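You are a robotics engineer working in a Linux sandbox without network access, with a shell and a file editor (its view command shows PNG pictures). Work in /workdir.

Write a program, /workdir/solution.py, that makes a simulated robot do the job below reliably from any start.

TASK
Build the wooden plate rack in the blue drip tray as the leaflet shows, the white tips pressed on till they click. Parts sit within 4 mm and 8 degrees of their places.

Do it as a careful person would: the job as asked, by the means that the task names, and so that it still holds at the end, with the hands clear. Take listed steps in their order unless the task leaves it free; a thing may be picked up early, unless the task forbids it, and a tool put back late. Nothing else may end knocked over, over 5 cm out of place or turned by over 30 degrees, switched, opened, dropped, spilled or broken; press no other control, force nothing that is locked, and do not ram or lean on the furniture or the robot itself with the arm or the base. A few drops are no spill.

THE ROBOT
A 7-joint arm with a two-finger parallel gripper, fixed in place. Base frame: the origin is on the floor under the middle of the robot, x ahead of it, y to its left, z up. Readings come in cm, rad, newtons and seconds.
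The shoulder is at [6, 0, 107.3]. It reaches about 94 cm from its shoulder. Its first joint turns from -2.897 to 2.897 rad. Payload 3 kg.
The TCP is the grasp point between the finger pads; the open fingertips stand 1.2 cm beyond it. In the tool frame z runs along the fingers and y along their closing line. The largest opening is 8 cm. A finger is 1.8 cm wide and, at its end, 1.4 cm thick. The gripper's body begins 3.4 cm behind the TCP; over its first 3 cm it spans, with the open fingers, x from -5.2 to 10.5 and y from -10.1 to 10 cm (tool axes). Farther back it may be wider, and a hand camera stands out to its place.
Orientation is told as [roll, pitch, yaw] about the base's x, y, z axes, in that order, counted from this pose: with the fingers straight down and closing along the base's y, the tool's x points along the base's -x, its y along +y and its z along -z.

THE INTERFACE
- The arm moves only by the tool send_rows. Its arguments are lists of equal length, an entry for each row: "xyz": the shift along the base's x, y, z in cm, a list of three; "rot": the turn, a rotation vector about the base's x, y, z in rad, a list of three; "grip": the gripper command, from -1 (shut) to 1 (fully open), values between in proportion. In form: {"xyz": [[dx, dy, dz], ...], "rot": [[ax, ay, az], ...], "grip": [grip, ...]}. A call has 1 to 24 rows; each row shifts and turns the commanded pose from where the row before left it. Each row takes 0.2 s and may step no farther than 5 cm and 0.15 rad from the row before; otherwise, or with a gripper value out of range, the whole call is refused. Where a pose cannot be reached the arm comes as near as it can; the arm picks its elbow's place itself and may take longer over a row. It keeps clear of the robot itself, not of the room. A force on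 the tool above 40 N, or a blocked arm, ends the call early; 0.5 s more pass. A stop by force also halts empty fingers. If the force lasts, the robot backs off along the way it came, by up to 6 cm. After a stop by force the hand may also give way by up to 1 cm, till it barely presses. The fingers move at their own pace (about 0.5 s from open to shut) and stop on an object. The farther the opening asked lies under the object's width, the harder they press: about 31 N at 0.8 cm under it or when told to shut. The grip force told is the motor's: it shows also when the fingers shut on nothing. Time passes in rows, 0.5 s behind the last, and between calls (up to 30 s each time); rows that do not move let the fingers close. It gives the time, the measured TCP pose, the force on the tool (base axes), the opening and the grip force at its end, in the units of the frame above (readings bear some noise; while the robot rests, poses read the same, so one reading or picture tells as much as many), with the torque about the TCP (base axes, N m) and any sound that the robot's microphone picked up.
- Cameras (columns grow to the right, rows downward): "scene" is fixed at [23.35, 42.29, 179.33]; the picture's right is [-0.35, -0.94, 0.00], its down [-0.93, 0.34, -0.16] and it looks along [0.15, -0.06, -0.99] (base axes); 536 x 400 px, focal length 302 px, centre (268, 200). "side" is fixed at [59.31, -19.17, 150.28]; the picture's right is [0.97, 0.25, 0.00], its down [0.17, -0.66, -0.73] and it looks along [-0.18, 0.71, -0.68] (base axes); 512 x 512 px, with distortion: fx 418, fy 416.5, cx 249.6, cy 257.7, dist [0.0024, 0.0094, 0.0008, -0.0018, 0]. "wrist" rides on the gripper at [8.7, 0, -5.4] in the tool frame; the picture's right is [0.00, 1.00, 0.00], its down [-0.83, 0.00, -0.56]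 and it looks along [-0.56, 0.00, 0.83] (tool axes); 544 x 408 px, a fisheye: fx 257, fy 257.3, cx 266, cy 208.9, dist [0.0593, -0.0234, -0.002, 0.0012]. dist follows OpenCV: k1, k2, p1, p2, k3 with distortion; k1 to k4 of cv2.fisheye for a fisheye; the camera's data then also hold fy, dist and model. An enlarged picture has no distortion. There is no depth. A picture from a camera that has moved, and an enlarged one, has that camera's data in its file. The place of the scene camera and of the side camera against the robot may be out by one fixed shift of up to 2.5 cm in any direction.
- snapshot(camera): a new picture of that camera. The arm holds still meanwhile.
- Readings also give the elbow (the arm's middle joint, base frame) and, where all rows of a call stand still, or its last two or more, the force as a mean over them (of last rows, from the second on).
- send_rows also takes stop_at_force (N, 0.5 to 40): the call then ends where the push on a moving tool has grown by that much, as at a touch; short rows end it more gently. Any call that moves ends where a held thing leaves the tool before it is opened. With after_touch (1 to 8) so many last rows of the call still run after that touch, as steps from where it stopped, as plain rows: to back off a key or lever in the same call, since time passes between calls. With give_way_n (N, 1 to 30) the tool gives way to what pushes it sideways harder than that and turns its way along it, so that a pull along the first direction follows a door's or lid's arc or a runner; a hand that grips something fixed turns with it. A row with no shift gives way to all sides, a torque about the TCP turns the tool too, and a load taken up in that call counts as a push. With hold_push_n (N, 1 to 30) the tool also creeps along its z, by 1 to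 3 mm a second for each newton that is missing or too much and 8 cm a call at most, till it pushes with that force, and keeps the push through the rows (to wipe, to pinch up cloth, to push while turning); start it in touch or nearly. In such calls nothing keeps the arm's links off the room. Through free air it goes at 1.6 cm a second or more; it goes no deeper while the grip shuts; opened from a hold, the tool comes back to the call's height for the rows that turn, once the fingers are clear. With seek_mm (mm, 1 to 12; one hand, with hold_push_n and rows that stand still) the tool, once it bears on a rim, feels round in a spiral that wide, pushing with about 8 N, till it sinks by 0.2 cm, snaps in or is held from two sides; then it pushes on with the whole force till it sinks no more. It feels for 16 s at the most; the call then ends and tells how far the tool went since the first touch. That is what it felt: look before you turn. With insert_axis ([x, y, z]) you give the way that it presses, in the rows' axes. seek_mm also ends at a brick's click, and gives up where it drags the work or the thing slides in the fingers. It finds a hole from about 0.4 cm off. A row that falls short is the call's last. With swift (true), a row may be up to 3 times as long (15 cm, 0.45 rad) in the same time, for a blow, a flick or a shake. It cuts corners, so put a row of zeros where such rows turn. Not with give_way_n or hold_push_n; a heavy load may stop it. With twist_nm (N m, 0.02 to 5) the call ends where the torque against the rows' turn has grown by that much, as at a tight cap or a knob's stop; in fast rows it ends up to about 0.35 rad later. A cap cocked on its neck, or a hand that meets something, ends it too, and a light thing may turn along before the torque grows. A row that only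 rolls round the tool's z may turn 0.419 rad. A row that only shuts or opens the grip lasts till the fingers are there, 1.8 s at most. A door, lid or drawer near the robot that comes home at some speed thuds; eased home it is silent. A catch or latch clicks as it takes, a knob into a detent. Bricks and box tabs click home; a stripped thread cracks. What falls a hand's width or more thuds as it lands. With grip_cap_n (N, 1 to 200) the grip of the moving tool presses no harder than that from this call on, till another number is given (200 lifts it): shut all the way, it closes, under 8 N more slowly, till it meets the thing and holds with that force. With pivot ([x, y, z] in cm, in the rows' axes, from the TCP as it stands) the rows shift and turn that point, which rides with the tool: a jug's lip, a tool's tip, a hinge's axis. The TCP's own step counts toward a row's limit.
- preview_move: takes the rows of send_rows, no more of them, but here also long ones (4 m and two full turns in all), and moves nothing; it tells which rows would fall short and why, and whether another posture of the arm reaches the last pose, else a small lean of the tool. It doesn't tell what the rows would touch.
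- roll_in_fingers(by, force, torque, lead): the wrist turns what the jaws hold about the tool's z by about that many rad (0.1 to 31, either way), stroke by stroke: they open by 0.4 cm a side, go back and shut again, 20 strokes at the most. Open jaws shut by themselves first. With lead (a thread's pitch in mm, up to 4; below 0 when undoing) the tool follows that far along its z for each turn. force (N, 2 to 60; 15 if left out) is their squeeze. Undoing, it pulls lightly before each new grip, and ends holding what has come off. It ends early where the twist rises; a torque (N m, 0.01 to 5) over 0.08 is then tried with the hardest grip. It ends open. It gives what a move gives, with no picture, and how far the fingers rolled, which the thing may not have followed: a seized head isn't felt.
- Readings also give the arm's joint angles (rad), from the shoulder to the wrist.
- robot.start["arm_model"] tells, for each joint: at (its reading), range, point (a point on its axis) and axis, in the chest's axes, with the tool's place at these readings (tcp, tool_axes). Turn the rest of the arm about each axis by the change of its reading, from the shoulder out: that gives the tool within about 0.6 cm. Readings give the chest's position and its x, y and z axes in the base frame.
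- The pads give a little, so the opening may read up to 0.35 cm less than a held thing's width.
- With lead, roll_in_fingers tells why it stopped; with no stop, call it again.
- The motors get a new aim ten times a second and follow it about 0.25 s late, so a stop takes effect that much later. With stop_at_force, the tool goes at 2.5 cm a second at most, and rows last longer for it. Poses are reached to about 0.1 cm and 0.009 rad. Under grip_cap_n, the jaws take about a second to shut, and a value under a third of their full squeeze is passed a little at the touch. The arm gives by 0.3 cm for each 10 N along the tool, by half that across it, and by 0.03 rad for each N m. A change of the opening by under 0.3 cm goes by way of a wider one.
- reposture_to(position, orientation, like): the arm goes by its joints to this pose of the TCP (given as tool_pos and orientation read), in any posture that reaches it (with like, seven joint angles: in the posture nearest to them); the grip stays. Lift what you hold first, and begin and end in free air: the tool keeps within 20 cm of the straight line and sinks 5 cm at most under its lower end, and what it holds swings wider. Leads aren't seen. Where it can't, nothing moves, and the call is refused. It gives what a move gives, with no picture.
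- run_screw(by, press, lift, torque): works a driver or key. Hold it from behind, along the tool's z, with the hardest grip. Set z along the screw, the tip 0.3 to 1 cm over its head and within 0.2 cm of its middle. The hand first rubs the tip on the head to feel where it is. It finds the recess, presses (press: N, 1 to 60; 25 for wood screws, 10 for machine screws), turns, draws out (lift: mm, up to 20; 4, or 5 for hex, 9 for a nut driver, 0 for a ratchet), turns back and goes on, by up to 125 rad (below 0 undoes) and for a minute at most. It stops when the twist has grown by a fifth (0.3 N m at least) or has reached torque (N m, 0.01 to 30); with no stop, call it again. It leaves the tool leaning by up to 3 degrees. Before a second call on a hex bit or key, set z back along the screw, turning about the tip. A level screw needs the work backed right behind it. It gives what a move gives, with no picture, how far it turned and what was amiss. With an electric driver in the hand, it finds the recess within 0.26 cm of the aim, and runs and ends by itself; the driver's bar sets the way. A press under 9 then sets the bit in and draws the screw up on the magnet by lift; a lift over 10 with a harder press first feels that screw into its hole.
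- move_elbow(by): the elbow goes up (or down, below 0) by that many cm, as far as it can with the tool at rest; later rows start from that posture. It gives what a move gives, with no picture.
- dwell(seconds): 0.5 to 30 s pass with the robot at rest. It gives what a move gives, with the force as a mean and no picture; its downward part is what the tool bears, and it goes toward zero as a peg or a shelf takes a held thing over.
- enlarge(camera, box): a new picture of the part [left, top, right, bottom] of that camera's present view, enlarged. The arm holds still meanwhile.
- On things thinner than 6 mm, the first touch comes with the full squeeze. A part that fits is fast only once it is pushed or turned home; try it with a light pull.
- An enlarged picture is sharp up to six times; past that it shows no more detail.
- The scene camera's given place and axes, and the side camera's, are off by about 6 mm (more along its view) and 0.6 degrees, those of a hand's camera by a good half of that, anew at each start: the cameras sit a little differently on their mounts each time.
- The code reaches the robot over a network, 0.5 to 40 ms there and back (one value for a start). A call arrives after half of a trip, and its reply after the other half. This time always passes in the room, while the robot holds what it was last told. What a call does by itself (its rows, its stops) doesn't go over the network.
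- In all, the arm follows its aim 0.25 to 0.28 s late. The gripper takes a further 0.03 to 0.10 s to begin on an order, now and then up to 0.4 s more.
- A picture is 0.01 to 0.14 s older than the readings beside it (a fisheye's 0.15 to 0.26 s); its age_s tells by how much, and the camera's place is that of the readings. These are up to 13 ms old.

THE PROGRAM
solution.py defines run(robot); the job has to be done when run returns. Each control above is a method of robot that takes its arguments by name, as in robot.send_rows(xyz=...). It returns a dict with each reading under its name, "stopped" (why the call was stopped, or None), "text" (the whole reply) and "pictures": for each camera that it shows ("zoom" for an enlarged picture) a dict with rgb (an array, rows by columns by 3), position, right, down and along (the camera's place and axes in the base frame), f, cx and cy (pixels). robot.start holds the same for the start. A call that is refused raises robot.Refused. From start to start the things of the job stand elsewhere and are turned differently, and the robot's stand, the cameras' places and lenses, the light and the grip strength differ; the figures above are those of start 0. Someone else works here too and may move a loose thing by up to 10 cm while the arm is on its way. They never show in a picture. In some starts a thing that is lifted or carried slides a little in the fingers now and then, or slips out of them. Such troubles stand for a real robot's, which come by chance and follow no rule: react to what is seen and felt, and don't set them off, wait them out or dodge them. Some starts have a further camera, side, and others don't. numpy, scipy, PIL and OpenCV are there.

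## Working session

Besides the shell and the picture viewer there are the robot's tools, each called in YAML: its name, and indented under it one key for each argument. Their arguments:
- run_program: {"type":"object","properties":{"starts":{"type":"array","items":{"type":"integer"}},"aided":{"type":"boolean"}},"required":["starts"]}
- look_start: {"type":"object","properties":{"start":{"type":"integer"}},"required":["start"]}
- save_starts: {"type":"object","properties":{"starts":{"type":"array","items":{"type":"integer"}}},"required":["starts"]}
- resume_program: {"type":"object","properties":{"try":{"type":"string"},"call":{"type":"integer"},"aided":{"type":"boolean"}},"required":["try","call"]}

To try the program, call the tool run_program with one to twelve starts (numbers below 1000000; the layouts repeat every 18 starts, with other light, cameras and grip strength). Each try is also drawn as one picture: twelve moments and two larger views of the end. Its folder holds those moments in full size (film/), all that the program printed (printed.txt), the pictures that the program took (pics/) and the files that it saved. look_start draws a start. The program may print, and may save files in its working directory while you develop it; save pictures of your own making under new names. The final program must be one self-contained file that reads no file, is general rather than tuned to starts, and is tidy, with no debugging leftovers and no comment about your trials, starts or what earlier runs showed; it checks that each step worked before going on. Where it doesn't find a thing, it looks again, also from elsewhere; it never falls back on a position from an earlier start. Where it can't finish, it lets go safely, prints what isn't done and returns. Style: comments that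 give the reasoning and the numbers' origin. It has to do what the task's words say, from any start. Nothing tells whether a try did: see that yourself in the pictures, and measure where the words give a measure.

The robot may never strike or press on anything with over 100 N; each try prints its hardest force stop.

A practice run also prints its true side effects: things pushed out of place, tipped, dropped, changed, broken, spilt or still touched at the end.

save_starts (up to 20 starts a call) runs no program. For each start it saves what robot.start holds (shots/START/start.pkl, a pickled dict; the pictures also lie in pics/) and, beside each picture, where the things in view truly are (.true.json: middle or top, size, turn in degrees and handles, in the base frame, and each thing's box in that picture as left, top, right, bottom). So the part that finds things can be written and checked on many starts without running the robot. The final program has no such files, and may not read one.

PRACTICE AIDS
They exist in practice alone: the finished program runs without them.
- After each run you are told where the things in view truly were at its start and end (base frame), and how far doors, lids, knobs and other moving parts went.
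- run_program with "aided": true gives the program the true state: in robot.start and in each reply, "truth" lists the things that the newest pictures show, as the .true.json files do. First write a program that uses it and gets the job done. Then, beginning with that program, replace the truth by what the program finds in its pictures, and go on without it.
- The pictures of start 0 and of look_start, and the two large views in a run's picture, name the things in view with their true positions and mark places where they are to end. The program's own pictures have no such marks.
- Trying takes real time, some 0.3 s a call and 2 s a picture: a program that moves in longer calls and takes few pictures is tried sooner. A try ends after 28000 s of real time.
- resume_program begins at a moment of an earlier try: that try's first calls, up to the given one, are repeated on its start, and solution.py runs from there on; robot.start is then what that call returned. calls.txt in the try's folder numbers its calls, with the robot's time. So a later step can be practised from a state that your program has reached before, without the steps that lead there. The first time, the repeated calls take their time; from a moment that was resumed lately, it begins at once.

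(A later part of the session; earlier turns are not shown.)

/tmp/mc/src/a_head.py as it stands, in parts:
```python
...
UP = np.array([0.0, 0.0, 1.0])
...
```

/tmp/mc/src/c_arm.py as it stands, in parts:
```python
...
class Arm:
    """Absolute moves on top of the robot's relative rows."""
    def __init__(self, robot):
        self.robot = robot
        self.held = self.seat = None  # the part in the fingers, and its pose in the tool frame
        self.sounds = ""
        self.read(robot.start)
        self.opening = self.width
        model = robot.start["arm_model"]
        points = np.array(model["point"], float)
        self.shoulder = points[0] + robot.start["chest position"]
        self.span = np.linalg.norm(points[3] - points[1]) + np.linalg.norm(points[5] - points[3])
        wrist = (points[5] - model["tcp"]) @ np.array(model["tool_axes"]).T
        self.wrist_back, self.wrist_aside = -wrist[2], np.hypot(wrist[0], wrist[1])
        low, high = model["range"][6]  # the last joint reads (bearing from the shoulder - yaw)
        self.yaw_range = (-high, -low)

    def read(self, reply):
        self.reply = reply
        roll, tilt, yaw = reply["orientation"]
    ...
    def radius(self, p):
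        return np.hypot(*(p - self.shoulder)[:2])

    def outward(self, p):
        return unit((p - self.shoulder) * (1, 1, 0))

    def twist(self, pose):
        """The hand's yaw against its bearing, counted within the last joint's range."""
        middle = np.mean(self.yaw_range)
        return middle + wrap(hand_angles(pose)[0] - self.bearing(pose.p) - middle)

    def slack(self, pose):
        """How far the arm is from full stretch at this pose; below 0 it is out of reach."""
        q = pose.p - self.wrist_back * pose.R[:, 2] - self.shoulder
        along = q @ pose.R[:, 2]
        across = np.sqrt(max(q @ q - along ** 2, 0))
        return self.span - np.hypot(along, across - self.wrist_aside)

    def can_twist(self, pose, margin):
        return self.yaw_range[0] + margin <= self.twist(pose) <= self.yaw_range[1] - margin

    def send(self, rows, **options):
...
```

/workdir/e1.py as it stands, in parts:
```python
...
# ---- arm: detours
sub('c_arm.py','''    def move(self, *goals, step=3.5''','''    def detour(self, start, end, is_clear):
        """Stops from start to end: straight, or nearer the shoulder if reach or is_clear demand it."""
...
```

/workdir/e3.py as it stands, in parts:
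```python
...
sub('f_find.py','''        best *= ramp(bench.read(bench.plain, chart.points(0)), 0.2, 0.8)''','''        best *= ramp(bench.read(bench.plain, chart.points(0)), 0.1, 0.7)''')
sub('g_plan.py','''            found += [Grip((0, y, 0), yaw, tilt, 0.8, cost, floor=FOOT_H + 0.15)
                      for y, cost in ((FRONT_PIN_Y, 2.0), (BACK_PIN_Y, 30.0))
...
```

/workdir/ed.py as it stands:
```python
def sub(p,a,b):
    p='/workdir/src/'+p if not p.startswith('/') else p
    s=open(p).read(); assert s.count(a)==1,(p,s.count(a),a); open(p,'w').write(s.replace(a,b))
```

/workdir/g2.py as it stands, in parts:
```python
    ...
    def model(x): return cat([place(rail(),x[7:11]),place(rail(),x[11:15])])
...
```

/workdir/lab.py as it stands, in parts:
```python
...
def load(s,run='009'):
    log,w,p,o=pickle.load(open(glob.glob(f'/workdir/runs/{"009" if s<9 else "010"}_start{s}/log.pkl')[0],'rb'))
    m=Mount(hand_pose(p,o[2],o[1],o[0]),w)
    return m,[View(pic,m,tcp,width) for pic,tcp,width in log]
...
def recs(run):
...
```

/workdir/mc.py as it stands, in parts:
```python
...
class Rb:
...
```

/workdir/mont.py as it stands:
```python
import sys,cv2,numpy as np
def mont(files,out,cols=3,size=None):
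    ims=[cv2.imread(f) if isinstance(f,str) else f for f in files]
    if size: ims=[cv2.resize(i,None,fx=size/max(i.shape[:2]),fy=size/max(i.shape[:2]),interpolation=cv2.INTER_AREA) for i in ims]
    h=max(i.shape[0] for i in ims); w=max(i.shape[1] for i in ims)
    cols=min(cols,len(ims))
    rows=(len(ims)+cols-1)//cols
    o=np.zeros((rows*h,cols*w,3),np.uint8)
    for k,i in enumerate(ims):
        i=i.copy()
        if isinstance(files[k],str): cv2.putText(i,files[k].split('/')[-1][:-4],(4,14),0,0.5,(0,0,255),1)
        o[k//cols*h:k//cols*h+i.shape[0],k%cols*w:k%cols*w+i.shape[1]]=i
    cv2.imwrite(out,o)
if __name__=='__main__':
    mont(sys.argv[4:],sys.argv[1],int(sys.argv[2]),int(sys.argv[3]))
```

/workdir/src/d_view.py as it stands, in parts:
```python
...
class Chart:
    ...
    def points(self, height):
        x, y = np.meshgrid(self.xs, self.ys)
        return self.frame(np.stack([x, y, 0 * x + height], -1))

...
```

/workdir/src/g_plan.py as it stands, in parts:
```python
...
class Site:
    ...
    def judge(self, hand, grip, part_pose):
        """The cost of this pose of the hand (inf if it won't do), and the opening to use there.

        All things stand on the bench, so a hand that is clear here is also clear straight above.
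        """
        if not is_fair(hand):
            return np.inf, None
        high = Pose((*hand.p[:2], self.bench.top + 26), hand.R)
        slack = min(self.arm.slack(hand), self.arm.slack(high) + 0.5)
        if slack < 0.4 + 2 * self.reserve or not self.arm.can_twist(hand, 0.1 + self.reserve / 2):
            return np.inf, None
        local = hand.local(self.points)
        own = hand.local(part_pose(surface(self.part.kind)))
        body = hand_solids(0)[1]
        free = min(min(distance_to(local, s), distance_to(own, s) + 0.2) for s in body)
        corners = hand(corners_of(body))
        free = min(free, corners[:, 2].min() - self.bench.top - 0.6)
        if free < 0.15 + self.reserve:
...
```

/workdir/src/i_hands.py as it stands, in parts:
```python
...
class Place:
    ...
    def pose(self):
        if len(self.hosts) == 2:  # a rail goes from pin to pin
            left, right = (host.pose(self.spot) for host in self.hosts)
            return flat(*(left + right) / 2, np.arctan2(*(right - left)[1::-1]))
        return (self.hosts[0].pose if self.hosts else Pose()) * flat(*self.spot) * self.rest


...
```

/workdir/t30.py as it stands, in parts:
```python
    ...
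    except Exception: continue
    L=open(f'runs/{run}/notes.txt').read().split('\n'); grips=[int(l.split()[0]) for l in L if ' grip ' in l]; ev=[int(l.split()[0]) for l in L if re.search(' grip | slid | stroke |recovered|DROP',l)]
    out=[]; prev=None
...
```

```bash
cd /workdir && for s in 7 2 15 12 1; do echo == $s; grep -E "recovered|spot|pick|seat|down|after" runs/030_start$s/notes.txt | cut -c1-135 | tail -n +2 | head -6; done;  echo == 9; awk '/recovered/{f=1} f' runs/030_start9/notes.txt | grep -v "  start\|host" | cut -c1-140; cat > t31.py <<'EOF'
from lab import *
F=[]
for s in (15,12,1,9):
    run=f'030_start{s}'; n=int([l for l in open(f'runs/{run}/notes.txt') if 'recovered' in l][0].split()[0]); R=recs(run); k=max(k for k in R if k<=n)
    ks=sorted(R); F.append(f'runs/{run}/o{ks[ks.index(k)-4]:04d}.jpg')
os_=__import__('os'); os_.system('python3 mont.py m.png 2 500 '+' '.join(F))
EOF
python3 t31.py
```

```text
== 7
 50 recovered cup 0 [70.48 -16.86 78.47] [0.000 0.000 1.00]
 52 pick cup [0.000 0.000 7.90] [-0.26 0.000 0.000] 7.40 13.96 -0.01
 65 seat cup ((0.60 [-0.30 0.055 0.025] -0.02) (0.73 [-0.30 0.056 0.19] 0.00)) 186.00
 68 down 10 [-0.017 -0.027 -0.16] (0.50 0.70 2.20) [-0.001 0.001 0.001]
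 71 after cup 0.60 194.00 [-0.17 -0.022 -0.000] 0.00
 78 after cup 0.53 531.00 [-0.018 -0.029 -0.000] 0.00
== 2
 52 recovered cup 0 [73.95 37.65 78.54] [0.000 0.000 1.00]
 54 pick cup [0.000 0.000 7.90] [0.52 0.000 0.000] 7.40 2.98 0.02
 67 seat cup ((0.78 [-0.26 -0.042 0.15] -0.01) (0.81 [-0.22 -0.045 0.18] -0.00)) 187.00
 72 down 10 [0.012 -0.094 -0.18] (-1.00 -0.90 2.50) [-0.001 -0.002 0.000]
 75 after cup 0.64 194.00 [-0.23 -0.12 0.000] 0.00
 82 after cup 0.57 530.00 [-0.027 -0.079 -0.000] -0.00
== 15
 52 recovered cup 1 [79.66 41.82 76.76] [0.000 1.00 0.000]
== 12
 52 recovered cup 1 [85.10 44.42 76.90] [0.000 1.00 0.000]
== 1
 51 recovered cup 1 [66.00 27.89 76.85] [0.000 1.00 0.000]
== 9
 50 recovered cup 1 [77.34 22.25 76.80] [0.000 1.00 0.000]
 53 sight cup 0.70 101.00
 53 pick cup [0.000 -0.000 7.80] [-1.43 0.75 -0.000] 7.40 5.23 -1.69
 56 sight cup 0.67 100.00
 56 near [-0.011 -0.000 0.002] -0.00
 61 grip 5.52 34.80 (-0.40 1.10 -0.30) [-0.15 -0.065 0.12]
 66    extra {'out of reach, approached as far as the arm can': 'row 20 (row 20: joint 6 at its end (1 is at the shoulder); short by 0.5 cm 
 68 seat cup ((0.73 [-0.14 -0.016 0.012] -0.01) (0.73 [-0.14 -0.016 0.012] -0.01)) 92.00
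 69    extra {'out of reach, approached as far as the arm can': 'row 1 (row 1: joint 6 at its end (1 is at the shoulder); short by 2.4 cm an
 70    extra {'out of reach, approached as far as the arm can': 'row 2 (row 2: joint 6 at its end (1 is at the shoulder); short by 0.6 cm an
 71    extra {'out of reach, approached as far as the arm can': 'row 1 (row 1: joint 6 at its end (1 is at the shoulder); short by 2.8 cm an
 72    extra {'out of reach, approached as far as the arm can': 'row 1 (row 1: joint 6 at its end (1 is at the shoulder); short by 2.8 cm an
 72 mouth [-2.17 -0.012 -1.73] [-0.013 0.010 -0.000] (0.30 -0.10 0.10)
 73    extra {'out of reach, approached as far as the arm can': 'row 6 (row 6: joint 6 at its end (1 is at the shoulder); short by 0.3 cm an
 74 down 10 [0.25 0.40 2.96] (0.60 -0.70 -0.20) [-0.020 0.015 -0.001]
 75    extra {'out of reach, approached as far as the arm can': 'row 1 (row 1: joint 6 at its end (1 is at the shoulder); short by 0.4 cm an
 76    extra {'out of reach, approached as far as the arm can': 'row 3 (row 3: joint 6 at its end (1 is at the shoulder); short by 0.3 cm an
 76 down 14 [0.36 0.46 2.64] (0.70 0.40 0.20) [-0.020 0.015 -0.001]
 77    extra {'out of reach, approached as far as the arm can': 'row 2 (row 2: joint 6 at its end (1 is at the shoulder); short by 0.6 cm an
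 78 seat cup ((0.81 [0.004 0.011 -0.073] 0.00) (0.81 [0.004 0.011 -0.073] 0.00)) 93.00
 79    extra {'out of reach, approached as far as the arm can': 'row 1 (row 1: joint 6 at its end (1 is at the shoulder); short by 0.5 cm an
 80    extra {'out of reach, approached as far as the arm can': 'row 2 (row 2: joint 6 at its end (1 is at the shoulder); short by 0.4 cm an
 81    extra {'out of reach, approached as far as the arm can': 'row 1 (row 1: joint 6 at its end (1 is at the shoulder); short by 1.4 cm an
 82    extra {'out of reach, approached as far as the arm can': 'row 1 (row 1: joint 6 at its end (1 is at the shoulder); short by 1.2 cm an
 82 mouth [-1.07 -0.024 -0.61] [-0.019 0.016 0.000] (-0.70 0.40 0.10)
 83    extra {'out of reach, approached as far as the arm can': 'row 7 (row 7: joint 6 at its end (1 is at the shoulder); short by 0.4 cm an
 83 down 10 [0.20 0.33 1.87] (0.60 -0.40 -0.50) [-0.025 0.022 -0.001]
 85    extra {'out of reach, approached as far as the arm can': 'row 2 (row 2: joint 6 at its end (1 is at the shoulder); short by 0.4 cm an
 85 down 14 [0.34 0.46 1.54] (0.00 -0.90 -0.70) [-0.032 0.029 -0.008]
 86    extra {'out of reach, approached as far as the arm can': 'row 3 (row 3: joint 6 at its end (1 is at the shoulder); short by 0.4 cm an
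 87 seat cup ((0.87 [0.017 0.016 -0.058] 0.01) (0.87 [0.017 0.016 -0.058] 0.01)) 93.00
 88    extra {'out of reach, approached as far as the arm can': 'row 1 (row 1: joint 6 at its end (1 is at the shoulder); short by 0.6 cm an
 89    extra {'out of reach, approached as far as the arm can': 'row 1 (row 1: joint 6 at its end (1 is at the shoulder); short by 0.4 cm an
 90    extra {'out of reach, approached as far as the arm can': 'row 1 (row 1: joint 6 at its end (1 is at the shoulder); short by 1.5 cm an
 91    extra {'out of reach, approached as far as the arm can': 'row 1 (row 1: joint 6 at its end (1 is at the shoulder); short by 1.3 cm an
 91 mouth [-1.16 0.065 -0.63] [-0.020 0.021 -0.001] (-0.70 0.70 -0.90)
 92    extra {'out of reach, approached as far as the arm can': 'row 9 (row 9: joint 6 at its end (1 is at the shoulder); short by 0.5 cm an
 92 down 10 [0.25 0.30 1.72] (0.00 -0.80 -0.50) [-0.027 0.028 -0.001]
 93    extra {'out of reach, approached as far as the arm can': 'row 7 (row 7: joint 6 at its end (1 is at the shoulder); short by 0.3 cm an
 94    extra {'out of reach, approached as far as the arm can': 'row 4 (row 4: joint 6 at its end (1 is at the shoulder); short by 0.3 cm an
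 94 down 14 [0.058 0.35 1.36] (0.20 -0.20 -0.10) [-0.038 0.027 -0.001]
 94 TROUBLE the cup did not go in
 95 spot cup (1.86 2.37 2.88 3.34)
101 seat cup ((0.82 [0.011 0.017 0.019] 0.00) (0.82 [0.011 0.017 0.019] 0.00)) 92.00
105 mouth [0.022 -0.006 -0.035] [0.002 0.002 -0.001] (-0.70 0.30 0.10)
106 down 4 [-0.008 0.037 -0.023] (0.50 -0.30 0.80) [0.002 0.002 -0.001]
110 sight cup 0.51 219.00
110 pick cup [0.000 0.000 7.90] [0.48 0.000 -0.000] 7.40 33.74 -0.08
113 sight cup 0.17 208.00
113 TROUBLE the cup is no longer where it was
116 sight cup 0.46 219.00
118 sight cup 0.49 219.00
118 pick cup [0.000 0.000 7.90] [0.52 0.000 0.000] 7.40 33.90 0.03
121 sight cup 0.42 208.00
121 near [-0.021 0.011 -0.000] 0.00
126 grip 5.56 35.10 (0.20 -0.20 -1.00) [-0.045 0.004 -0.17]
132 seat cup ((0.69 [-0.16 -0.028 0.10] -0.01) (0.81 [-0.14 -0.032 0.18] -0.00)) 185.00
136 mouth [0.022 -0.047 0.002] [0.006 0.005 -0.001] (-0.10 -0.10 -1.20)
137 down 10 [-0.025 -0.13 -0.20] (-0.60 -0.80 2.20) [-0.000 -0.001 0.001]
140 after cup 0.70 194.00 [-0.23 -0.098 -0.000] 0.00
147 after cup 0.58 531.00 [-0.041 -0.034 -0.000] -0.00
```

View /workdir/m.png

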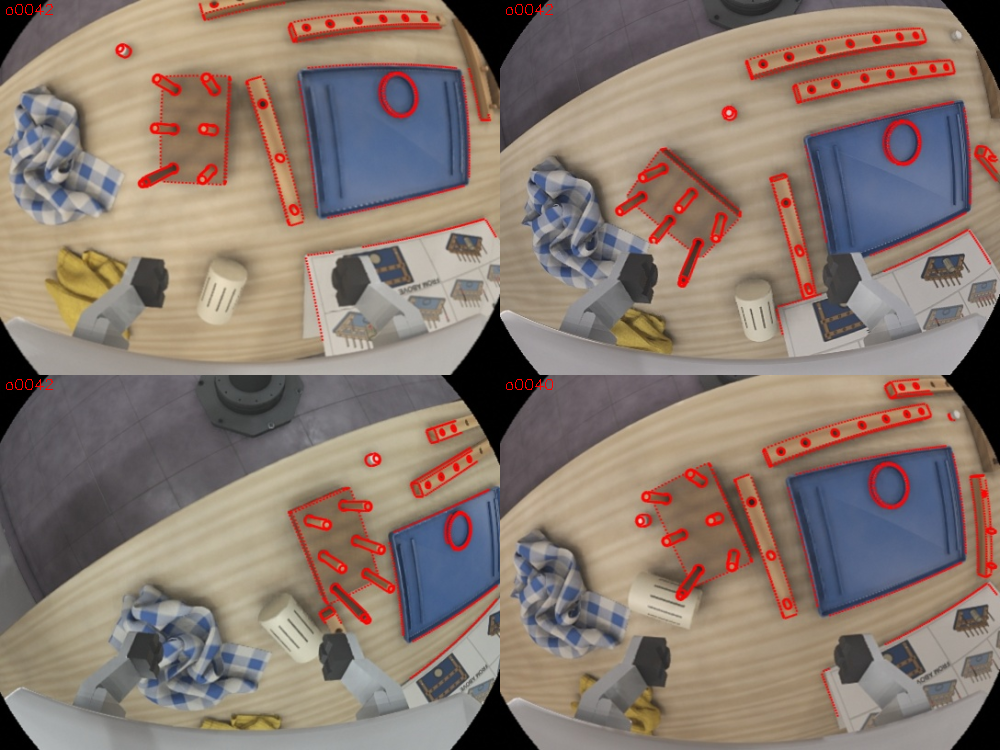

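```bash
cd /workdir && cat > e_.py <<'EOF'
from ed import sub
sub('c_arm.py','''        self.span = np.linalg.norm(points[3] - points[1]) + np.linalg.norm(points[5] - points[3])
''','''        self.upper_arm, self.forearm = np.linalg.norm(points[3] - points[1]), np.linalg.norm(points[5] - points[3])
''')
sub('c_arm.py','''        self.yaw_range = (-high, -low)
''','''        self.yaw_range = (-high, -low)
        # The sixth joint's reading falls as the hand bends outward.
        self.most_bend = self.bend(self.pose) + robot.start["joint angles"][5] - model["range"][5][0]
''')
sub('c_arm.py','''        return self.span - np.hypot(along, across - self.wrist_aside)
''','''        return self.upper_arm + self.forearm - np.hypot(along, across - self.wrist_aside)

    def bend(self, pose):
        """By how much more than the forearm the hand points outward, with the elbow up."""
        out, z = self.outward(pose.p), pose.R[:, 2]
        lean = np.arctan2(z @ out, -z[2])
        q = pose.p - self.wrist_back * z - self.wrist_aside * (np.cos(lean) * out + np.sin(lean) * UP) - self.shoulder
        d = np.linalg.norm(q)
        at_wrist = np.arccos(min((self.forearm ** 2 + d ** 2 - self.upper_arm ** 2) / (2 * self.forearm * d), 1))
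        return lean - np.arctan2(q @ out, -q[2]) + at_wrist
''')
sub('c_arm.py','''    def can_twist(self, pose, margin):
        return self.yaw_range[0] + margin <= self.twist(pose) <= self.yaw_range[1] - margin
''','''    def wrist_allows(self, pose, margin):
        """True if the last two joints stay this far from their ends."""
        low, high = self.yaw_range
        return low + margin <= self.twist(pose) <= high - margin and self.bend(pose) <= self.most_bend - margin / 2
''')
sub('g_plan.py','self.arm.can_twist(','self.arm.wrist_allows(')
EOF
python3 e_.py; grep -n "can_twist\|\.span\b" src/*.py | cut -c1-120; cat > t32.py <<'EOF'
from mc import *
for s in (0,7,9):
    rb=Rb(); rb.start=pickle.load(open(f'shots/{s}/start.pkl','rb')); a=Arm(rb)
    print(rb.start['arm_model']['range'][5],rb.start['joint angles'][5],a.bend(a.pose),a.most_bend,a.wrist_back,a.wrist_aside)
R=recs('030_start9')
print([(k,round(a.most_bend-a.bend(v.tool),2),round(a.radius(v.tool.p))) for k,(v,_,_) in R.items() if 60<k<110])
import collections
for run in sorted(os.listdir('runs')):
    if run[:3]=='026':
        R=recs(run); print(run,round(min(a.most_bend-a.bend(v.tool) for v,_,_ in R.values()),2),sum('out of reach' in l for l in open(f'runs/{run}/notes.txt')),end='; ')
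EOF
python3 t32.py; grep -l "out of reach" runs/0{18,19,2[0-9]}*/notes.txt
```

```text
src/g_plan.py:18:        self.span = span or width  # what the open fingers have to straddle
src/g_plan.py:141:            opening = min(grip.span + 2 * play, 8.0)
src/i_hands.py:162:        if grip.span > grip.width:  # the fingers have squared it up
[-0.57596, 3.12414] 1.007 -1.2184968250349675 0.36446317496503244 20.708851 8.799664931557396
[-0.57596, 3.12414] 0.86 -1.0723098800635014 0.36365011993649865 20.700679 8.799772542830638
[-0.57596, 3.12414] 0.857 -1.0685819326664086 0.36437806733359146 20.700837000000003 8.801997053497466
[(64, np.float64(0.2), 62), (68, np.float64(-0.0), 61), (78, np.float64(-0.0), 62), (87, np.float64(0.0), 62), (97, np.float64(0.57), 47), (101, np.float64(0.22), 47)]
026_start108 0.45 0; 026_start109 0.82 0; 026_start110 0.7 0; 026_start111 0.83 0; 026_start112 0.36 0; 026_start113 0.27 0; 026_start114 0.72 0; 026_start115 0.87 0; 026_start116 0.99 0; 026_start117 0.65 0; 026_start118 0.72 0; 026_start119 0.71 0; runs/025_start76/notes.txt
```

```bash
cd /workdir && ls && wc -l src/*.py && cat strip.py | head -60
```

```text
ba0.py
base.py
d1.py
dbg.py
drop.py
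drop2.py
drop3.py
drop4.py
e1.py
e2.py
e3.py
e_.py
ed.py
final.py
g1.py
g2.py
g3.py
g4.py
g5.py
lab.py
m.png
m0.npy
mc.py
mc1.txt
mc2.txt
mkres.py
mont.py
names.py
old
ov.py
p1.py
p2.py
p3.py
pics
q.py
runs
shots
slip.py
solution.py
src
st.py
start0
strip.py
t1.py
t10.py
t11.py
t12.py
t13.py
t14.py
t15.py
t16.py
t17.py
t18.py
t19.py
t2.py
t20.py
t21.py
t22.py
t23.py
t24.py
t25.py
t26.py
t27.py
t28.py
t29.py
t3.py
t30.py
t31.py
t32.py
t4.py
t5.py
t6.py
t7.py
t8.py
t9.py
x1.py
x2.py
   113 src/a_head.py
   271 src/b_shapes.py
   130 src/c_arm.py
   143 src/d_view.py
   190 src/e_fit.py
   177 src/f_find.py
   175 src/g_plan.py
   377 src/h_eyes.py
   407 src/i_hands.py
   414 src/j_job.py
  2397 total
import ast,glob
src=''.join(open(f).read() for f in sorted(glob.glob('/workdir/src/*.py')))
L=src.split('\n'); kill=set()
for n in ast.walk(ast.parse(src)):
    if isinstance(n,ast.Expr) and isinstance(n.value,ast.Call) and getattr(n.value.func,'id','')=='note': kill|=set(range(n.lineno-1,n.end_lineno))
out='\n'.join(l for i,l in enumerate(L) if i not in kill and not l.endswith('#!')).rstrip('\n')+'\n'
ast.parse(out); open('/workdir/final.py','w').write(out)
print(len(out.split('\n')),'lines; long:',[(i+1,len(l)) for i,l in enumerate(out.split('\n')) if len(l)>120])
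```

```bash
cd /workdir && grep -n "def bench_spots" -A60 src/*.py | head -150
```

```text
src/j_job.py:46:    def bench_spots(self, part, quarters, taken):
src/j_job.py-47-        """The spots on the bench for a part that is to lie turned by these quarters."""
src/j_job.py-48-        scene, bench = self.scene, self.scene.bench
src/j_job.py-49-        gaps = bench.gaps(taken | bench.covered([t for t in scene.things if t is not part and t.kind != "leaflet"]))
src/j_job.py-50-        half = np.abs(rolled(part.kind, quarters).R @ part.solids[0][1])
src/j_job.py-51-        radius = half[:2].min()
src/j_job.py-52-        spine = np.linspace(-1, 1, 13)[:, None] * (*(half[:2] - 0.6 * radius) * (half[:2] > radius), 0)
src/j_job.py-53-        radius += 1.0 * bool(quarters)  # for a foot's pins, and to roll in
src/j_job.py-54-        grid = bench.chart.points(0)[::4, ::4].reshape(-1, 3)
src/j_job.py-55-        distance = np.linalg.norm(grid - part.pose.p, axis=1)
src/j_job.py-56-        # Standing a part up takes a low, tilted hand.
src/j_job.py-57-        room, reach = (7.0, 64) if part.kind in ROLLERS and part.quarters else (2.6, 72)
src/j_job.py-58-        stretch = np.maximum(np.linalg.norm((grid - self.arm.shoulder)[:, :2], axis=1) - reach, 0)
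src/j_job.py-59-        yaws = np.radians([0] if part.kind in ROUND else np.arange(0, 180 if part.kind == "rail" else 360, 7.5))
src/j_job.py-60-        yaws, costs = yaws + scene.tray.pose.yaw, []
src/j_job.py-61-        for yaw in yaws:
src/j_job.py-62-            points = grid[:, None] + spine @ rot(UP * yaw).T
src/j_job.py-63-            edge, gap = (bench.read(m, points).min(1) - radius for m in (bench.room, gaps))
src/j_job.py-64-            cost = 0.1 * distance + 0.4 * stretch + np.maximum(room - gap, 0) + np.maximum(2.0 - edge, 0)
src/j_job.py-65-            costs.append(np.where((edge > 0.8) & (gap > 0.8), cost, np.inf))
src/j_job.py-66-        costs = np.array(costs)
src/j_job.py-67-        for _ in range(60):
src/j_job.py-68-            turn, cell = np.unravel_index(costs.argmin(), costs.shape)
src/j_job.py-69-            if not np.isfinite(costs[turn, cell]):
src/j_job.py-70-                return
src/j_job.py-71-            yield Place(part.kind, part.kind, [], (*grid[cell], yaws[turn]), quarters=quarters)
src/j_job.py-72-            similar = np.abs(wrap(yaws - yaws[turn])) < 0.35, np.linalg.norm(grid - grid[cell], axis=1) < 5
src/j_job.py-73-            costs[np.ix_(*similar)] = np.inf
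src/j_job.py-74-
src/j_job.py-75-    def onward(self, part, pose, goal):
src/j_job.py-76-        """The cost of going on from a spot: to the goal, or first to standing the part up."""
src/j_job.py-77-        if not quarters_of(part.kind, pose):
src/j_job.py-78-            return self.plan(part, pose, goal or pose)[0]
src/j_job.py-79-        if part.kind in BARS:
src/j_job.py-80-            return self.plan_roll(part, pose)[0]
src/j_job.py-81-        # A rod or the cup is stood up by taking it with the hand tilted one way and tilting that the other way.
src/j_job.py-82-        site = self.site(part, pose)
src/j_job.py-83-        steep = [grip for grip in grips(part.kind, 1) if is_fair(grip.pose) and grip.pose.p[2] > 0.7 * DOWEL_H]
src/j_job.py-84-        return 15 + min(grip.cost + site.best(grip, pose)[0] for grip in steep)
src/j_job.py-85-
src/j_job.py-86-    def find_spot(self, part, goal, taken):
src/j_job.py-87-        """A spot that the part can be brought to, and from there on to the goal."""
src/j_job.py-88-        found = []
src/j_job.py-89-        for spot in self.spots(part, self.scene.bench.covered([]) if taken is None else taken):
src/j_job.py-90-            pose = spot.pose()
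src/j_job.py-91-            if part is self.arm.held:
src/j_job.py-92-                cost = self.site(part, pose, reserve=0.1).best(self.present_grip(), pose)[0]
src/j_job.py-93-            else:
src/j_job.py-94-                cost = self.plan(part, part.pose, pose)[0]
src/j_job.py-95-            if np.isfinite(cost):
src/j_job.py-96-                cost += self.onward(part, pose, goal)
src/j_job.py-97-            if np.isfinite(cost):
src/j_job.py-98-                found.append((cost + 0.5 * len(found), spot))
src/j_job.py-99-                if len(found) == 4:
src/j_job.py-100-                    break
src/j_job.py-101-        if not found:
src/j_job.py-102-            raise Cramped(f"there is no room to set the {part.kind} aside")
src/j_job.py-103-        note("spot", part.kind, [f[0] for f in found])
src/j_job.py-104-        return min(found, key=lambda f: f[0])[1]
src/j_job.py-105-
src/j_job.py-106-    def set_aside(self, part, goal=None, taken=None):
```

```bash
cd /workdir && cat src/a_head.py src/j_job.py
```

```text
"""Builds the wooden plate rack in its drip tray, in the leaflet's order.

  1 tray   2 feet between the tray's ribs, pins away from the ring   3 rails onto the pins
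  4 five dowels into the back rail   5 five into the front rail   6 dark pegs into the feet
  7 white tips onto the pegs   8 cutlery cup into the ring

The fits leave about 1 mm, but the hand camera may sit 4 mm off on its mount. So the program
first calibrates that camera on the parts, and then measures each part, its seat in the fingers
and its place by fitting edge models to enlarged pictures. Lengths are in cm, angles in rad.
"""
import contextlib
import functools
import itertools

import cv2
import numpy as np
from scipy.ndimage import gaussian_filter1d
from scipy.spatial.transform import Rotation

UP = np.array([0.0, 0.0, 1.0])


class Trouble(Exception):
    """A step did not work; the caller looks again and retries, or gives up."""


class GivenUp(Exception):
    """A step has failed in all its tries."""


class Cramped(Trouble):
    """The hand has no room, or no reach, for a step."""


class Lost(Trouble):
    """A part has left the fingers, or is not where it should be."""

    def __init__(self, part, how):
        super().__init__(f"the {part.kind} {how}")
        self.part = part


# ---------------------------------------------------------------------------------------------
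# Poses

def rot(vector):
    return Rotation.from_rotvec(vector).as_matrix()


def rotvec(matrix):
    return Rotation.from_matrix(matrix).as_rotvec()


def wrap(angle):
    return (angle + np.pi) % (2 * np.pi) - np.pi


def unit(v):
    return v / np.maximum(np.linalg.norm(v, axis=-1, keepdims=True), 1e-9)


class Pose:
    """A place p and the axes R (as columns) of a frame."""

    def __init__(self, p=(0, 0, 0), R=None):
        self.p = np.array(p, float)
        self.R = np.eye(3) if R is None else np.array(R, float)

    def __call__(self, points):
        return np.asarray(points, float) @ self.R.T + self.p

    def __mul__(self, other):
        R = self.R @ other.R
        return Pose(self(other.p), 1.5 * R - 0.5 * R @ R.T @ R)  # keeps rounding from growing

    def local(self, points):
        return (np.asarray(points, float) - self.p) @ self.R

    def inv(self):
        return Pose(-self.p @ self.R, self.R.T)

    def shifted(self, by):
        return Pose(self.p + by, self.R)

    def raised(self, by):
        return self.shifted(UP * by)

    def nudged(self, step):
        """Shifted by step[:3] and turned about its origin by step[3:], both in its own axes."""
        return self * Pose(step[:3], rot(step[3:]))

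    @property
    def yaw(self):
        return np.arctan2(self.R[1, 0], self.R[0, 0])


def flat(x, y, z, yaw=0.0):
    return Pose((x, y, z), rot(UP * yaw))


FINGERS_DOWN = np.diag([-1.0, 1.0, -1.0])  # the tool's axes at orientation [0, 0, 0]


def hand_pose(p, yaw, tilt=0.0, roll=0.0):
    """The tool at p. It tilts about its closing line; a tilt over 0 lifts the camera's side."""
    return Pose(p, Rotation.from_euler("xyz", [roll, tilt, yaw]).as_matrix() @ FINGERS_DOWN)


def hand_angles(pose):
    """The yaw, tilt and roll of hand_pose."""
    return Rotation.from_matrix(pose.R @ FINGERS_DOWN).as_euler("xyz")[::-1]


# ---------------------------------------------------------------------------------------------
# The job

TRIES = 6


def lay_out(tray):
    """The places of all parts, in the leaflet's order."""
    sides = ("left", "right")
    feet = [Place(f"{side} foot", "foot", [tray], (x, 0, TRAY_FLOOR), TRAY_WALL - TRAY_FLOOR)
            for side, x in zip(sides, (-FOOT_X, FOOT_X))]
    rails = [Place(f"{row} rail", "rail", feet, (0, y, FOOT_H), PIN_H)
             for row, y in (("front", FRONT_PIN_Y), ("back", BACK_PIN_Y))]
    dowels = [Place(f"dowel {k + 1} of the {rail.name}", "dowel", [rail], hole, RAIL_HOLE)
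              for rail in rails[::-1] for k, hole in enumerate(HOLES["rail"])]
    pegs = [Place(f"{side} peg", "peg", [foot], HOLES["foot"][0], FOOT_HOLE) for side, foot in zip(sides, feet)]
    tips = [Place(f"{side} tip", "tip", [peg], SHOULDER, SPIGOT_H) for side, peg in zip(sides, pegs)]
    cup = Place("cup", "cup", [tray], (0, RING_Y, TRAY_FLOOR), RING_TOP - TRAY_FLOOR)
    return feet + rails + dowels + pegs + tips + [cup]


class Job(Hands):
    def __init__(self, robot):
        super().__init__(robot)
        self.places = []

    @property
    def drawn(self):
        """How far the hand has moved the tray from where it stood."""
        return (self.scene.tray.pose.p - self.scene.tray_home) * (1, 1, 0)

    # ----- making room

    def spots(self, part, taken):
        """Places at which a part can be set aside, the handiest first. Cells in `taken` stay free."""
        scene, bench = self.scene, self.scene.bench
        if part.kind in RODS:
            for stand, hole in scene.free_holes("stand"):
                if not bench.read(taken, stand.pose(hole)):
                    yield Place(part.kind, part.kind, [stand], hole, STAND_H - STAND_FLOOR)
        elif part.kind == "cup" or not part.quarters:
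            yield from self.bench_spots(part, 0, taken)
        if part.quarters:
            yield from self.bench_spots(part, part.quarters, taken)

    def bench_spots(self, part, quarters, taken):
        """The spots on the bench for a part that is to lie turned by these quarters."""
        scene, bench = self.scene, self.scene.bench
        gaps = bench.gaps(taken | bench.covered([t for t in scene.things if t is not part and t.kind != "leaflet"]))
        half = np.abs(rolled(part.kind, quarters).R @ part.solids[0][1])
        radius = half[:2].min()
        spine = np.linspace(-1, 1, 13)[:, None] * (*(half[:2] - 0.6 * radius) * (half[:2] > radius), 0)
        radius += 1.0 * bool(quarters)  # for a foot's pins, and to roll in
        grid = bench.chart.points(0)[::4, ::4].reshape(-1, 3)
        distance = np.linalg.norm(grid - part.pose.p, axis=1)
        # Standing a part up takes a low, tilted hand.
        room, reach = (7.0, 64) if part.kind in ROLLERS and part.quarters else (2.6, 72)
        stretch = np.maximum(np.linalg.norm((grid - self.arm.shoulder)[:, :2], axis=1) - reach, 0)
        yaws = np.radians([0] if part.kind in ROUND else np.arange(0, 180 if part.kind == "rail" else 360, 7.5))
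        yaws, costs = yaws + scene.tray.pose.yaw, []
        for yaw in yaws:
            points = grid[:, None] + spine @ rot(UP * yaw).T
            edge, gap = (bench.read(m, points).min(1) - radius for m in (bench.room, gaps))
            cost = 0.1 * distance + 0.4 * stretch + np.maximum(room - gap, 0) + np.maximum(2.0 - edge, 0)
            costs.append(np.where((edge > 0.8) & (gap > 0.8), cost, np.inf))
        costs = np.array(costs)
        for _ in range(60):
            turn, cell = np.unravel_index(costs.argmin(), costs.shape)
            if not np.isfinite(costs[turn, cell]):
                return
            yield Place(part.kind, part.kind, [], (*grid[cell], yaws[turn]), quarters=quarters)
            similar = np.abs(wrap(yaws - yaws[turn])) < 0.35, np.linalg.norm(grid - grid[cell], axis=1) < 5
            costs[np.ix_(*similar)] = np.inf

    def onward(self, part, pose, goal):
        """The cost of going on from a spot: to the goal, or first to standing the part up."""
        if not quarters_of(part.kind, pose):
            return self.plan(part, pose, goal or pose)[0]
        if part.kind in BARS:
            return self.plan_roll(part, pose)[0]
        # A rod or the cup is stood up by taking it with the hand tilted one way and tilting that the other way.
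        site = self.site(part, pose)
        steep = [grip for grip in grips(part.kind, 1) if is_fair(grip.pose) and grip.pose.p[2] > 0.7 * DOWEL_H]
        return 15 + min(grip.cost + site.best(grip, pose)[0] for grip in steep)

    def find_spot(self, part, goal, taken):
        """A spot that the part can be brought to, and from there on to the goal."""
        found = []
        for spot in self.spots(part, self.scene.bench.covered([]) if taken is None else taken):
            pose = spot.pose()
            if part is self.arm.held:
                cost = self.site(part, pose, reserve=0.1).best(self.present_grip(), pose)[0]
            else:
                cost = self.plan(part, part.pose, pose)[0]
            if np.isfinite(cost):
                cost += self.onward(part, pose, goal)
            if np.isfinite(cost):
                found.append((cost + 0.5 * len(found), spot))
                if len(found) == 4:
                    break
        if not found:
            raise Cramped(f"there is no room to set the {part.kind} aside")
        note("spot", part.kind, [f[0] for f in found])
        return min(found, key=lambda f: f[0])[1]

    def set_aside(self, part, goal=None, taken=None):
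        spot = self.find_spot(part, goal, taken)
        if part is not self.arm.held:
            self.pick(part, spot.pose)
        self.put(spot)

    def free_up(self, part):
        """Sets aside the neighbour that keeps the hand from the part, or else drags the part clear."""
        scene = self.scene
        movable = [t for t in scene.all(*BARS, *RODS, "tip", "cup") if t is not part and not self.is_built_in(t)]
        for other in sorted(movable, key=lambda t: np.linalg.norm(t.pose.p - part.pose.p))[:4]:
            site = self.site(part, part.pose, [t for t in scene.things if t is not other])
            if choose_grip(part.kind, [(site, part.pose)])[1] and self.plan(other, other.pose)[1]:
                return self.set_aside(other, taken=scene.bench.gaps(scene.bench.covered([part])) < 7)
        hands = self.plan_drag(part)
        if not hands:
            self.look_for(part)  # the next try is to start from a fresh look
            raise Cramped(f"there is no way to take the {part.kind}")
        self.stroke(part, hands)

    def plan_drag(self, part):
        """The poses of the hand that drag a low part, under the fingertips, to where it can be taken; or None."""
        if not (part.quarters or part.kind == "rail"):
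            return None
        bench, solid, start = self.scene.bench, part.solids[0], part.pose
        site, best, axis = self.site(part, start), (np.inf, None), start.R[:, solid[1].argmax()]
        beside = site.points[site.points[:, 2] > part.corners()[:, 2].min() + 0.15]
        gap = min(distance_to(start.local(beside), solid), 0.3) - 0.05
        top, bearing = part.centre + UP * (np.abs(start.R[2]) @ solid[1]), np.arctan2(axis[1], axis[0])
        # The fingertips lie across the part and so keep it from rolling.
        presses = [Grip(top, bearing + turn, tilt, 0.0, floor=top[2]) for turn in (0, np.pi) for tilt in TILTS[:9]]
        for far, turn in itertools.product((2.0, 3.5, 5.0, 8.0), np.arange(8) * np.pi / 4):
            way = np.outer(np.linspace(0, far, 9), rot(UP * (bearing + turn))[:, 0])
            if (far > best[0] or min(distance_to(start.shifted(by).local(beside), solid) for by in way) < gap
                    or bench.read(bench.room, part.points() + way[-1]).min() < 0.8):
                continue
            costs = [press.cost + max(site.judge(press.pose.shifted(by), SHUT, start.shifted(by))[0] for by in way[::4])
                     for press in presses]
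            hand = presses[np.argmin(costs)].pose
            cost = far + min(costs) + self.plan(part, start.shifted(way[-1]))[0]
            if cost < best[0]:
                best = cost, [hand, hand.shifted(way[-1])]
        note("drag", part.kind, best[0], best[1] and (best[1][1].p - best[1][0].p, hand_angles(best[1][0])))
        return best[1]

    def plan_roll(self, part, pose):
        """The cheapest (cost, poses of the hand) to tip a bar that lies at this pose a quarter turn toward upright.

        The tilted fingertips press on its leading top edge and follow that edge's arc. Part way
        round, the bar's lower edge skids back, and it lies on its next face about 1.3 cm further on.
        """
        bench, (middle, half, _) = self.scene.bench, part.solids[0]
        axis, best, lean = pose.R[:, half.argmax()], (np.inf, None), 0.25
        height = 2 * np.abs(pose.R[2]) @ half
        if abs(axis[2]) > 0.04 or abs(pose(middle)[2] - height / 2 - bench.top) > 0.25:
            return best
        gaps = bench.gaps(bench.covered([t for t in self.scene.things if t is not part and t.kind != "leaflet"]))
        site, body = self.site(part, pose), pose(surface(part.kind)[surface(part.kind)[:, 2] <= 2 * half[2]])
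        for way in (unit(np.cross(axis, UP)), unit(np.cross(UP, axis))):
            landing = body + 1.6 * way
            is_free = bench.read(gaps, landing).min() > 0 and bench.read(bench.room, landing).min() >= 0.6
            if way @ pose.R[:, 2] > 0.5 or not is_free:
                continue
            for by, side in itertools.product((-2.6, 3.6) if part.kind == "foot" else (0, -4, 4), (1, -1)):
                pivot = pose(middle) + by * axis + way * (np.abs(way @ pose.R) @ half) - UP * height / 2
                R = hand_pose(pivot, np.arctan2(*(side * way)[1::-1]), side * lean).R
                onward = np.cross(UP, way)  # the bar turns about this
                # At first the edge touches the tips' flat 0.35 from its rear; then that rear touches the bar's top.
                hands = [Pose(pivot + rot(onward * a) @ UP * height - rot(onward * max(a, lean)) @ way * 0.35
                              + rot(onward * lean) @ (0.9 * way + 1.2 * UP), R) for a in np.linspace(0, 1.05, 22)]
                cost = 0.2 * abs(by) + max(site.judge(hand, SHUT, pose)[0] for hand in hands[::10])
                if cost < best[0]:
                    best = cost, hands
        return best

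    def sweep(self, shift):
        """The cells that the tray passes over on a shift, and the loose things that are in its way."""
        tray, bench = self.scene.tray, self.scene.bench
        swept = bench.covered([Thing("tray", tray.pose.shifted(k * shift)) for k in np.linspace(0, 1, 6)])
        gaps, before = bench.gaps(swept), bench.gaps(bench.covered([tray]))

        def in_way(thing):
            now, then = (bench.read(grid, thing.points()) for grid in (before, gaps))
            # A finger has to fit between the tray and a loose rail. What gets no nearer is not in the way.
            wanted = min(2.0 if thing.kind == "rail" else 0.6, now.min() - 0.3)
            return then.min() < wanted or (now[then == 0] > 0.4).any()

        return swept, [t for t in self.scene.all(*LOOSE) if t.home is None and in_way(t)]

    def plan_shift(self, needs):
        """The shift of the tray that makes the needs, each (kind, pose), easiest to reach; or None."""
        scene, tray = self.scene, self.scene.tray
        fixed = [t for t in scene.things if t.kind in ("tray", "leaflet", "stand") or t.home]
        start, best = tray.pose, (np.inf, None)
        for y, x in itertools.product(-np.arange(12.0), (0, -2, 2, -4, 4)):
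            shift = start.R @ (x, y, 0)
            # Sliding is a step that can fail, so it has to save about 0.3 rad of tilt at each need.
            # Drawn sideways by its ring, the tray tends to swing round behind it.
            cost = (3 + 0.3 * abs(y) + 0.8 * abs(x)) * bool(x or y)
            if cost >= best[0]:
                continue
            swept, in_way = self.sweep(shift)
            if shift.any() and ((scene.bench.room[swept] == 0).mean() > 0.01 or any(t.kind == "stand" for t in in_way)):
                continue
            cost += 4 * len(in_way)
            tray.move_to(start.shifted(shift))
            for kind, pose in needs:
                pose = pose.shifted(shift)
                cost += choose_grip(kind, [(self.site(Thing(kind, pose), pose, fixed), pose)])[0]
            tray.move_to(start)
            if cost < best[0]:
                best = cost, shift
        note("shift", best)
        return best[1]

    def slide_tray(self, shift):
        """Clears the way and slides the tray over the bench, with the fingertips inside its ring.

        Squeezed from outside, the round ring could shoot out of the fingers.
        """
        arm, scene, tray = self.arm, self.scene, self.scene.tray
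        swept, in_way = self.sweep(shift)
        for thing in in_way:
            self.set_aside(thing, taken=scene.bench.gaps(swept) < 1.3)
        before = tray.pose
        _, start = self.approach(scene.ring, lambda: scene.ring.pose.shifted(shift))
        if np.linalg.norm(tray.pose.p - before.p) > 1.0:
            raise Trouble("the tray is no longer where it was")
        play = 0.6 * unit(shift)  # of the fingers in the ring
        # The pull bends the hand up or down by some 0.3 cm, so its height is set anew at each 1.2 cm.
        for share in np.linspace(0, 1, int(np.linalg.norm(shift) / 1.2) + 3)[1:]:
            went = arm.move(start.shifted(share * (shift + play)), step=0.3, stop_at_force=20)
            note("  slide", arm.pose.p - start.p, arm.reply["contact_force"])
            # The laden tray slides with under 10 N, so 20 N means that it has met something.
            if not went or np.linalg.norm(arm.reply["contact_force"]) > 20:
                break
        note("slid", arm.pose.p - start.p, shift, arm.reply["contact_force"])
        arm.move(arm.pose.shifted(-play), rest=1)
        slid = (arm.pose.p - start.p) * (1, 1, 0)
        tray.move_to(tray.pose.shifted(slid))
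        self.travel(arm.pose)
        view = scene.snapshot()
        # The ring is about where the hand left it, but the tray may have turned about it.
        old = tray.pose  #!
        locate(Freedom([tray, *tray.riders], scene.ring.pose, (0.4, 0.4, 0, 0, 0, 0.06)), [view], scene.things)
        if not matches(tray, *scene.measure(tray, [view])):
            home = scene.tray_home  # it stays, since nobody else has moved the tray
            self.look_for(tray)
            scene.tray_home = home
        scene.refresh(view)
        note("tray after", old.local(tray.pose.p), tray.pose.yaw - old.yaw)
        if np.linalg.norm(slid - shift) > 1.0:
            raise Trouble("the tray did not slide all the way")

    def make_room(self, place):
        """Draws the tray nearer if the place, or a dowel's in a rail, is hard to reach."""
        pose = place.pose()
        needs = [(place.kind, pose)]
        if place.kind == "rail":
            needs += [("dowel", pose * flat(*hole)) for hole in HOLES["rail"][::4]]
        shift = self.plan_shift(needs)
        if shift is not None and shift.any():
            self.slide_tray(shift)

    def return_tray(self):
        """Pushes the tray back to 2.5 cm from where it stood; the front holes stay in easy reach there."""
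        if np.linalg.norm(self.drawn) > 3.6:
            self.slide_tray(2.5 * unit(self.drawn) - self.drawn)

    # ----- one part

    def is_built_in(self, part):
        return any(part is place.part for place in self.places)

    def choose(self, place):
        """The free part that is easiest to bring to the place, and whether one grip will do."""
        free = [t for t in self.scene.all(place.kind) if not self.is_built_in(t)]
        if not free:
            raise Trouble(f"no {place.kind} is left in sight")
        # What has fallen goes first if it can be taken, since it may lie in the way.
        free = [t for t in free if t.quarters and self.plan(t, t.pose)[1]] or free
        goal, tray = place.pose(), self.scene.tray.pose.p
        # Of two rails, the one next to the tray goes first: that frees the way for the tray.
        costs = [self.plan(t, t.pose, goal)[0] + (1.0 if t.kind == "rail" else 0.05) * np.linalg.norm(
            np.cross(t.pose.p - tray, t.pose.R[:, 0]) if t.kind == "rail" else t.pose.p - goal.p) for t in free]
        if np.isfinite(min(costs)):
            return free[np.argmin(costs)], True
        return min(free, key=lambda t: self.plan(t, t.pose)[0]), False

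    def prepare(self, part, place):
        """One step toward a state in which a single grip takes the part to the place."""
        hands = part.kind in BARS and part.quarters and self.plan_roll(part, part.pose)[1]
        if hands:
            self.stroke(part, hands)
        elif self.plan(part, part.pose)[1]:
            self.set_aside(part, place.pose())
        else:
            self.free_up(part)

    def bring(self, place):
        arm = self.arm
        if arm.held:  # after a failed try, a fresh grip gives a known seat
            self.set_aside(arm.held, place.pose())
            if place.kind == "tip":  # and the try may have left the peg leaning
                self.is_in_place(place.hosts[0], [])
        for part in list(self.scene.lost):  # also one that is not needed yet: it may lie in the way
            self.recover(part)
        goal = place.pose()
        if place.name == "back rail" or not np.isfinite(self.plan(Thing(place.kind, goal), goal)[0]):
            self.make_room(place)
        for _ in range(8):
            part, at_once = self.choose(place)
            if at_once:
                break
            self.prepare(part, place)
        self.pick(part, place.pose)
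        self.put(place)
        if not self.is_in_place(part, [self.scene.snapshot()]):
            raise Lost(part, f"does not show as the {place.name}")
        place.part = part

    def shows_in_place(self, part, views):
        put = part.pose
        if part.kind == "foot" and not part.riders:
            scan_along(part, views, self.scene.things)
        share, count = self.scene.measure_well(part, views)
        note("after", part.kind, share, count, put.local(part.pose.p), rotvec(put.R.T @ part.pose.R)[2])
        # A picture may err by 0.3 cm, and a bar has as much play at its ends.
        there = matches(part, share, count) and part.gone_from(put) < (0.7 if part.kind in BARS else 0.45)
        if part.kind in ROUND or not there:  # a hole tells a place better than a picture does
            part.move_to(put)
        return there

    def is_in_place(self, part, views):
        """True if the part shows where it was put: in these views, or else in close-ups from three sides."""
        if self.shows_in_place(part, views):
            return True
        rod = part.home if part.kind == "tip" else part
        for _ in range(3):
            views = self.look_round(part.pose.p, rod)
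            self.scene.measure(self.scene.tray, views, 0.3)
            if not (rod.kind in RODS and self.straighten(rod, views)):
                return self.shows_in_place(part, views)
        return False

    def attempt(self, step, *arguments):
        """Does a step; after trouble it goes clear and tries again."""
        self.reserve = 0.25
        for tried in range(TRIES):
            try:
                if tried and self.scene.bench:
                    self.travel(self.arm.pose)
                return step(*arguments)
            except (Trouble, self.robot.Refused) as trouble:
                print(f"Trouble: {trouble}.")
                note("TROUBLE", trouble)
                if isinstance(trouble, Lost):
                    self.scene.lose(trouble.part)
                elif isinstance(trouble, Cramped):
                    self.reserve *= 0.4
        raise GivenUp

    # ----- the leaflet's steps

    def build(self):
        self.attempt(self.scene.survey)
        self.places = lay_out(self.scene.tray)
        for place in self.places:
            note("=====", place.name, self.arm.reply["clock"])
            self.attempt(self.bring, place)
            if place.name.startswith("dowel 5"):
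                with contextlib.suppress(GivenUp):  # the rack can be built wherever the tray stands
                    self.attempt(self.return_tray)

    def let_go(self):
        """Puts down what the hand still holds: at a free spot if it can, else on what is under it."""
        arm = self.arm
        with contextlib.suppress(GivenUp):
            self.attempt(lambda: arm.held and self.set_aside(arm.held))
        if arm.held:
            self.lower(arm.pose.raised(self.scene.bench.top + self.hang(arm.pose) - arm.pose.p[2]))
            arm.hold(None)
            arm.grip(arm.width + 1)

    def inspect(self):
        """Looks at the rack from three sides. Returns the names of the parts that are not in it."""
        views = self.look_round(self.scene.tray.pose.p)
        self.scene.measure(self.scene.tray, views)
        return [place.name for place in self.places if not (place.part and self.is_in_place(place.part, views))]

    def work(self):
        """Builds as much as it can and ends with the hand empty and high. Returns what is not done."""
        with contextlib.suppress(GivenUp):
            self.build()
        if not self.places:
            return ["the whole rack"]
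        for step in (self.let_go, self.return_tray):
            with contextlib.suppress(GivenUp):
                self.attempt(step)
        missing = ["the tray's return"] * int(np.linalg.norm(self.drawn) > 5)
        try:
            return self.attempt(self.inspect) + missing
        except GivenUp:
            return [place.name for place in self.places if not place.part] + missing + ["the last check"]


def run(robot):
    missing = Job(robot).work()
    print("Not done: " + ", ".join(missing) + "." if missing else "The rack is built.")
```

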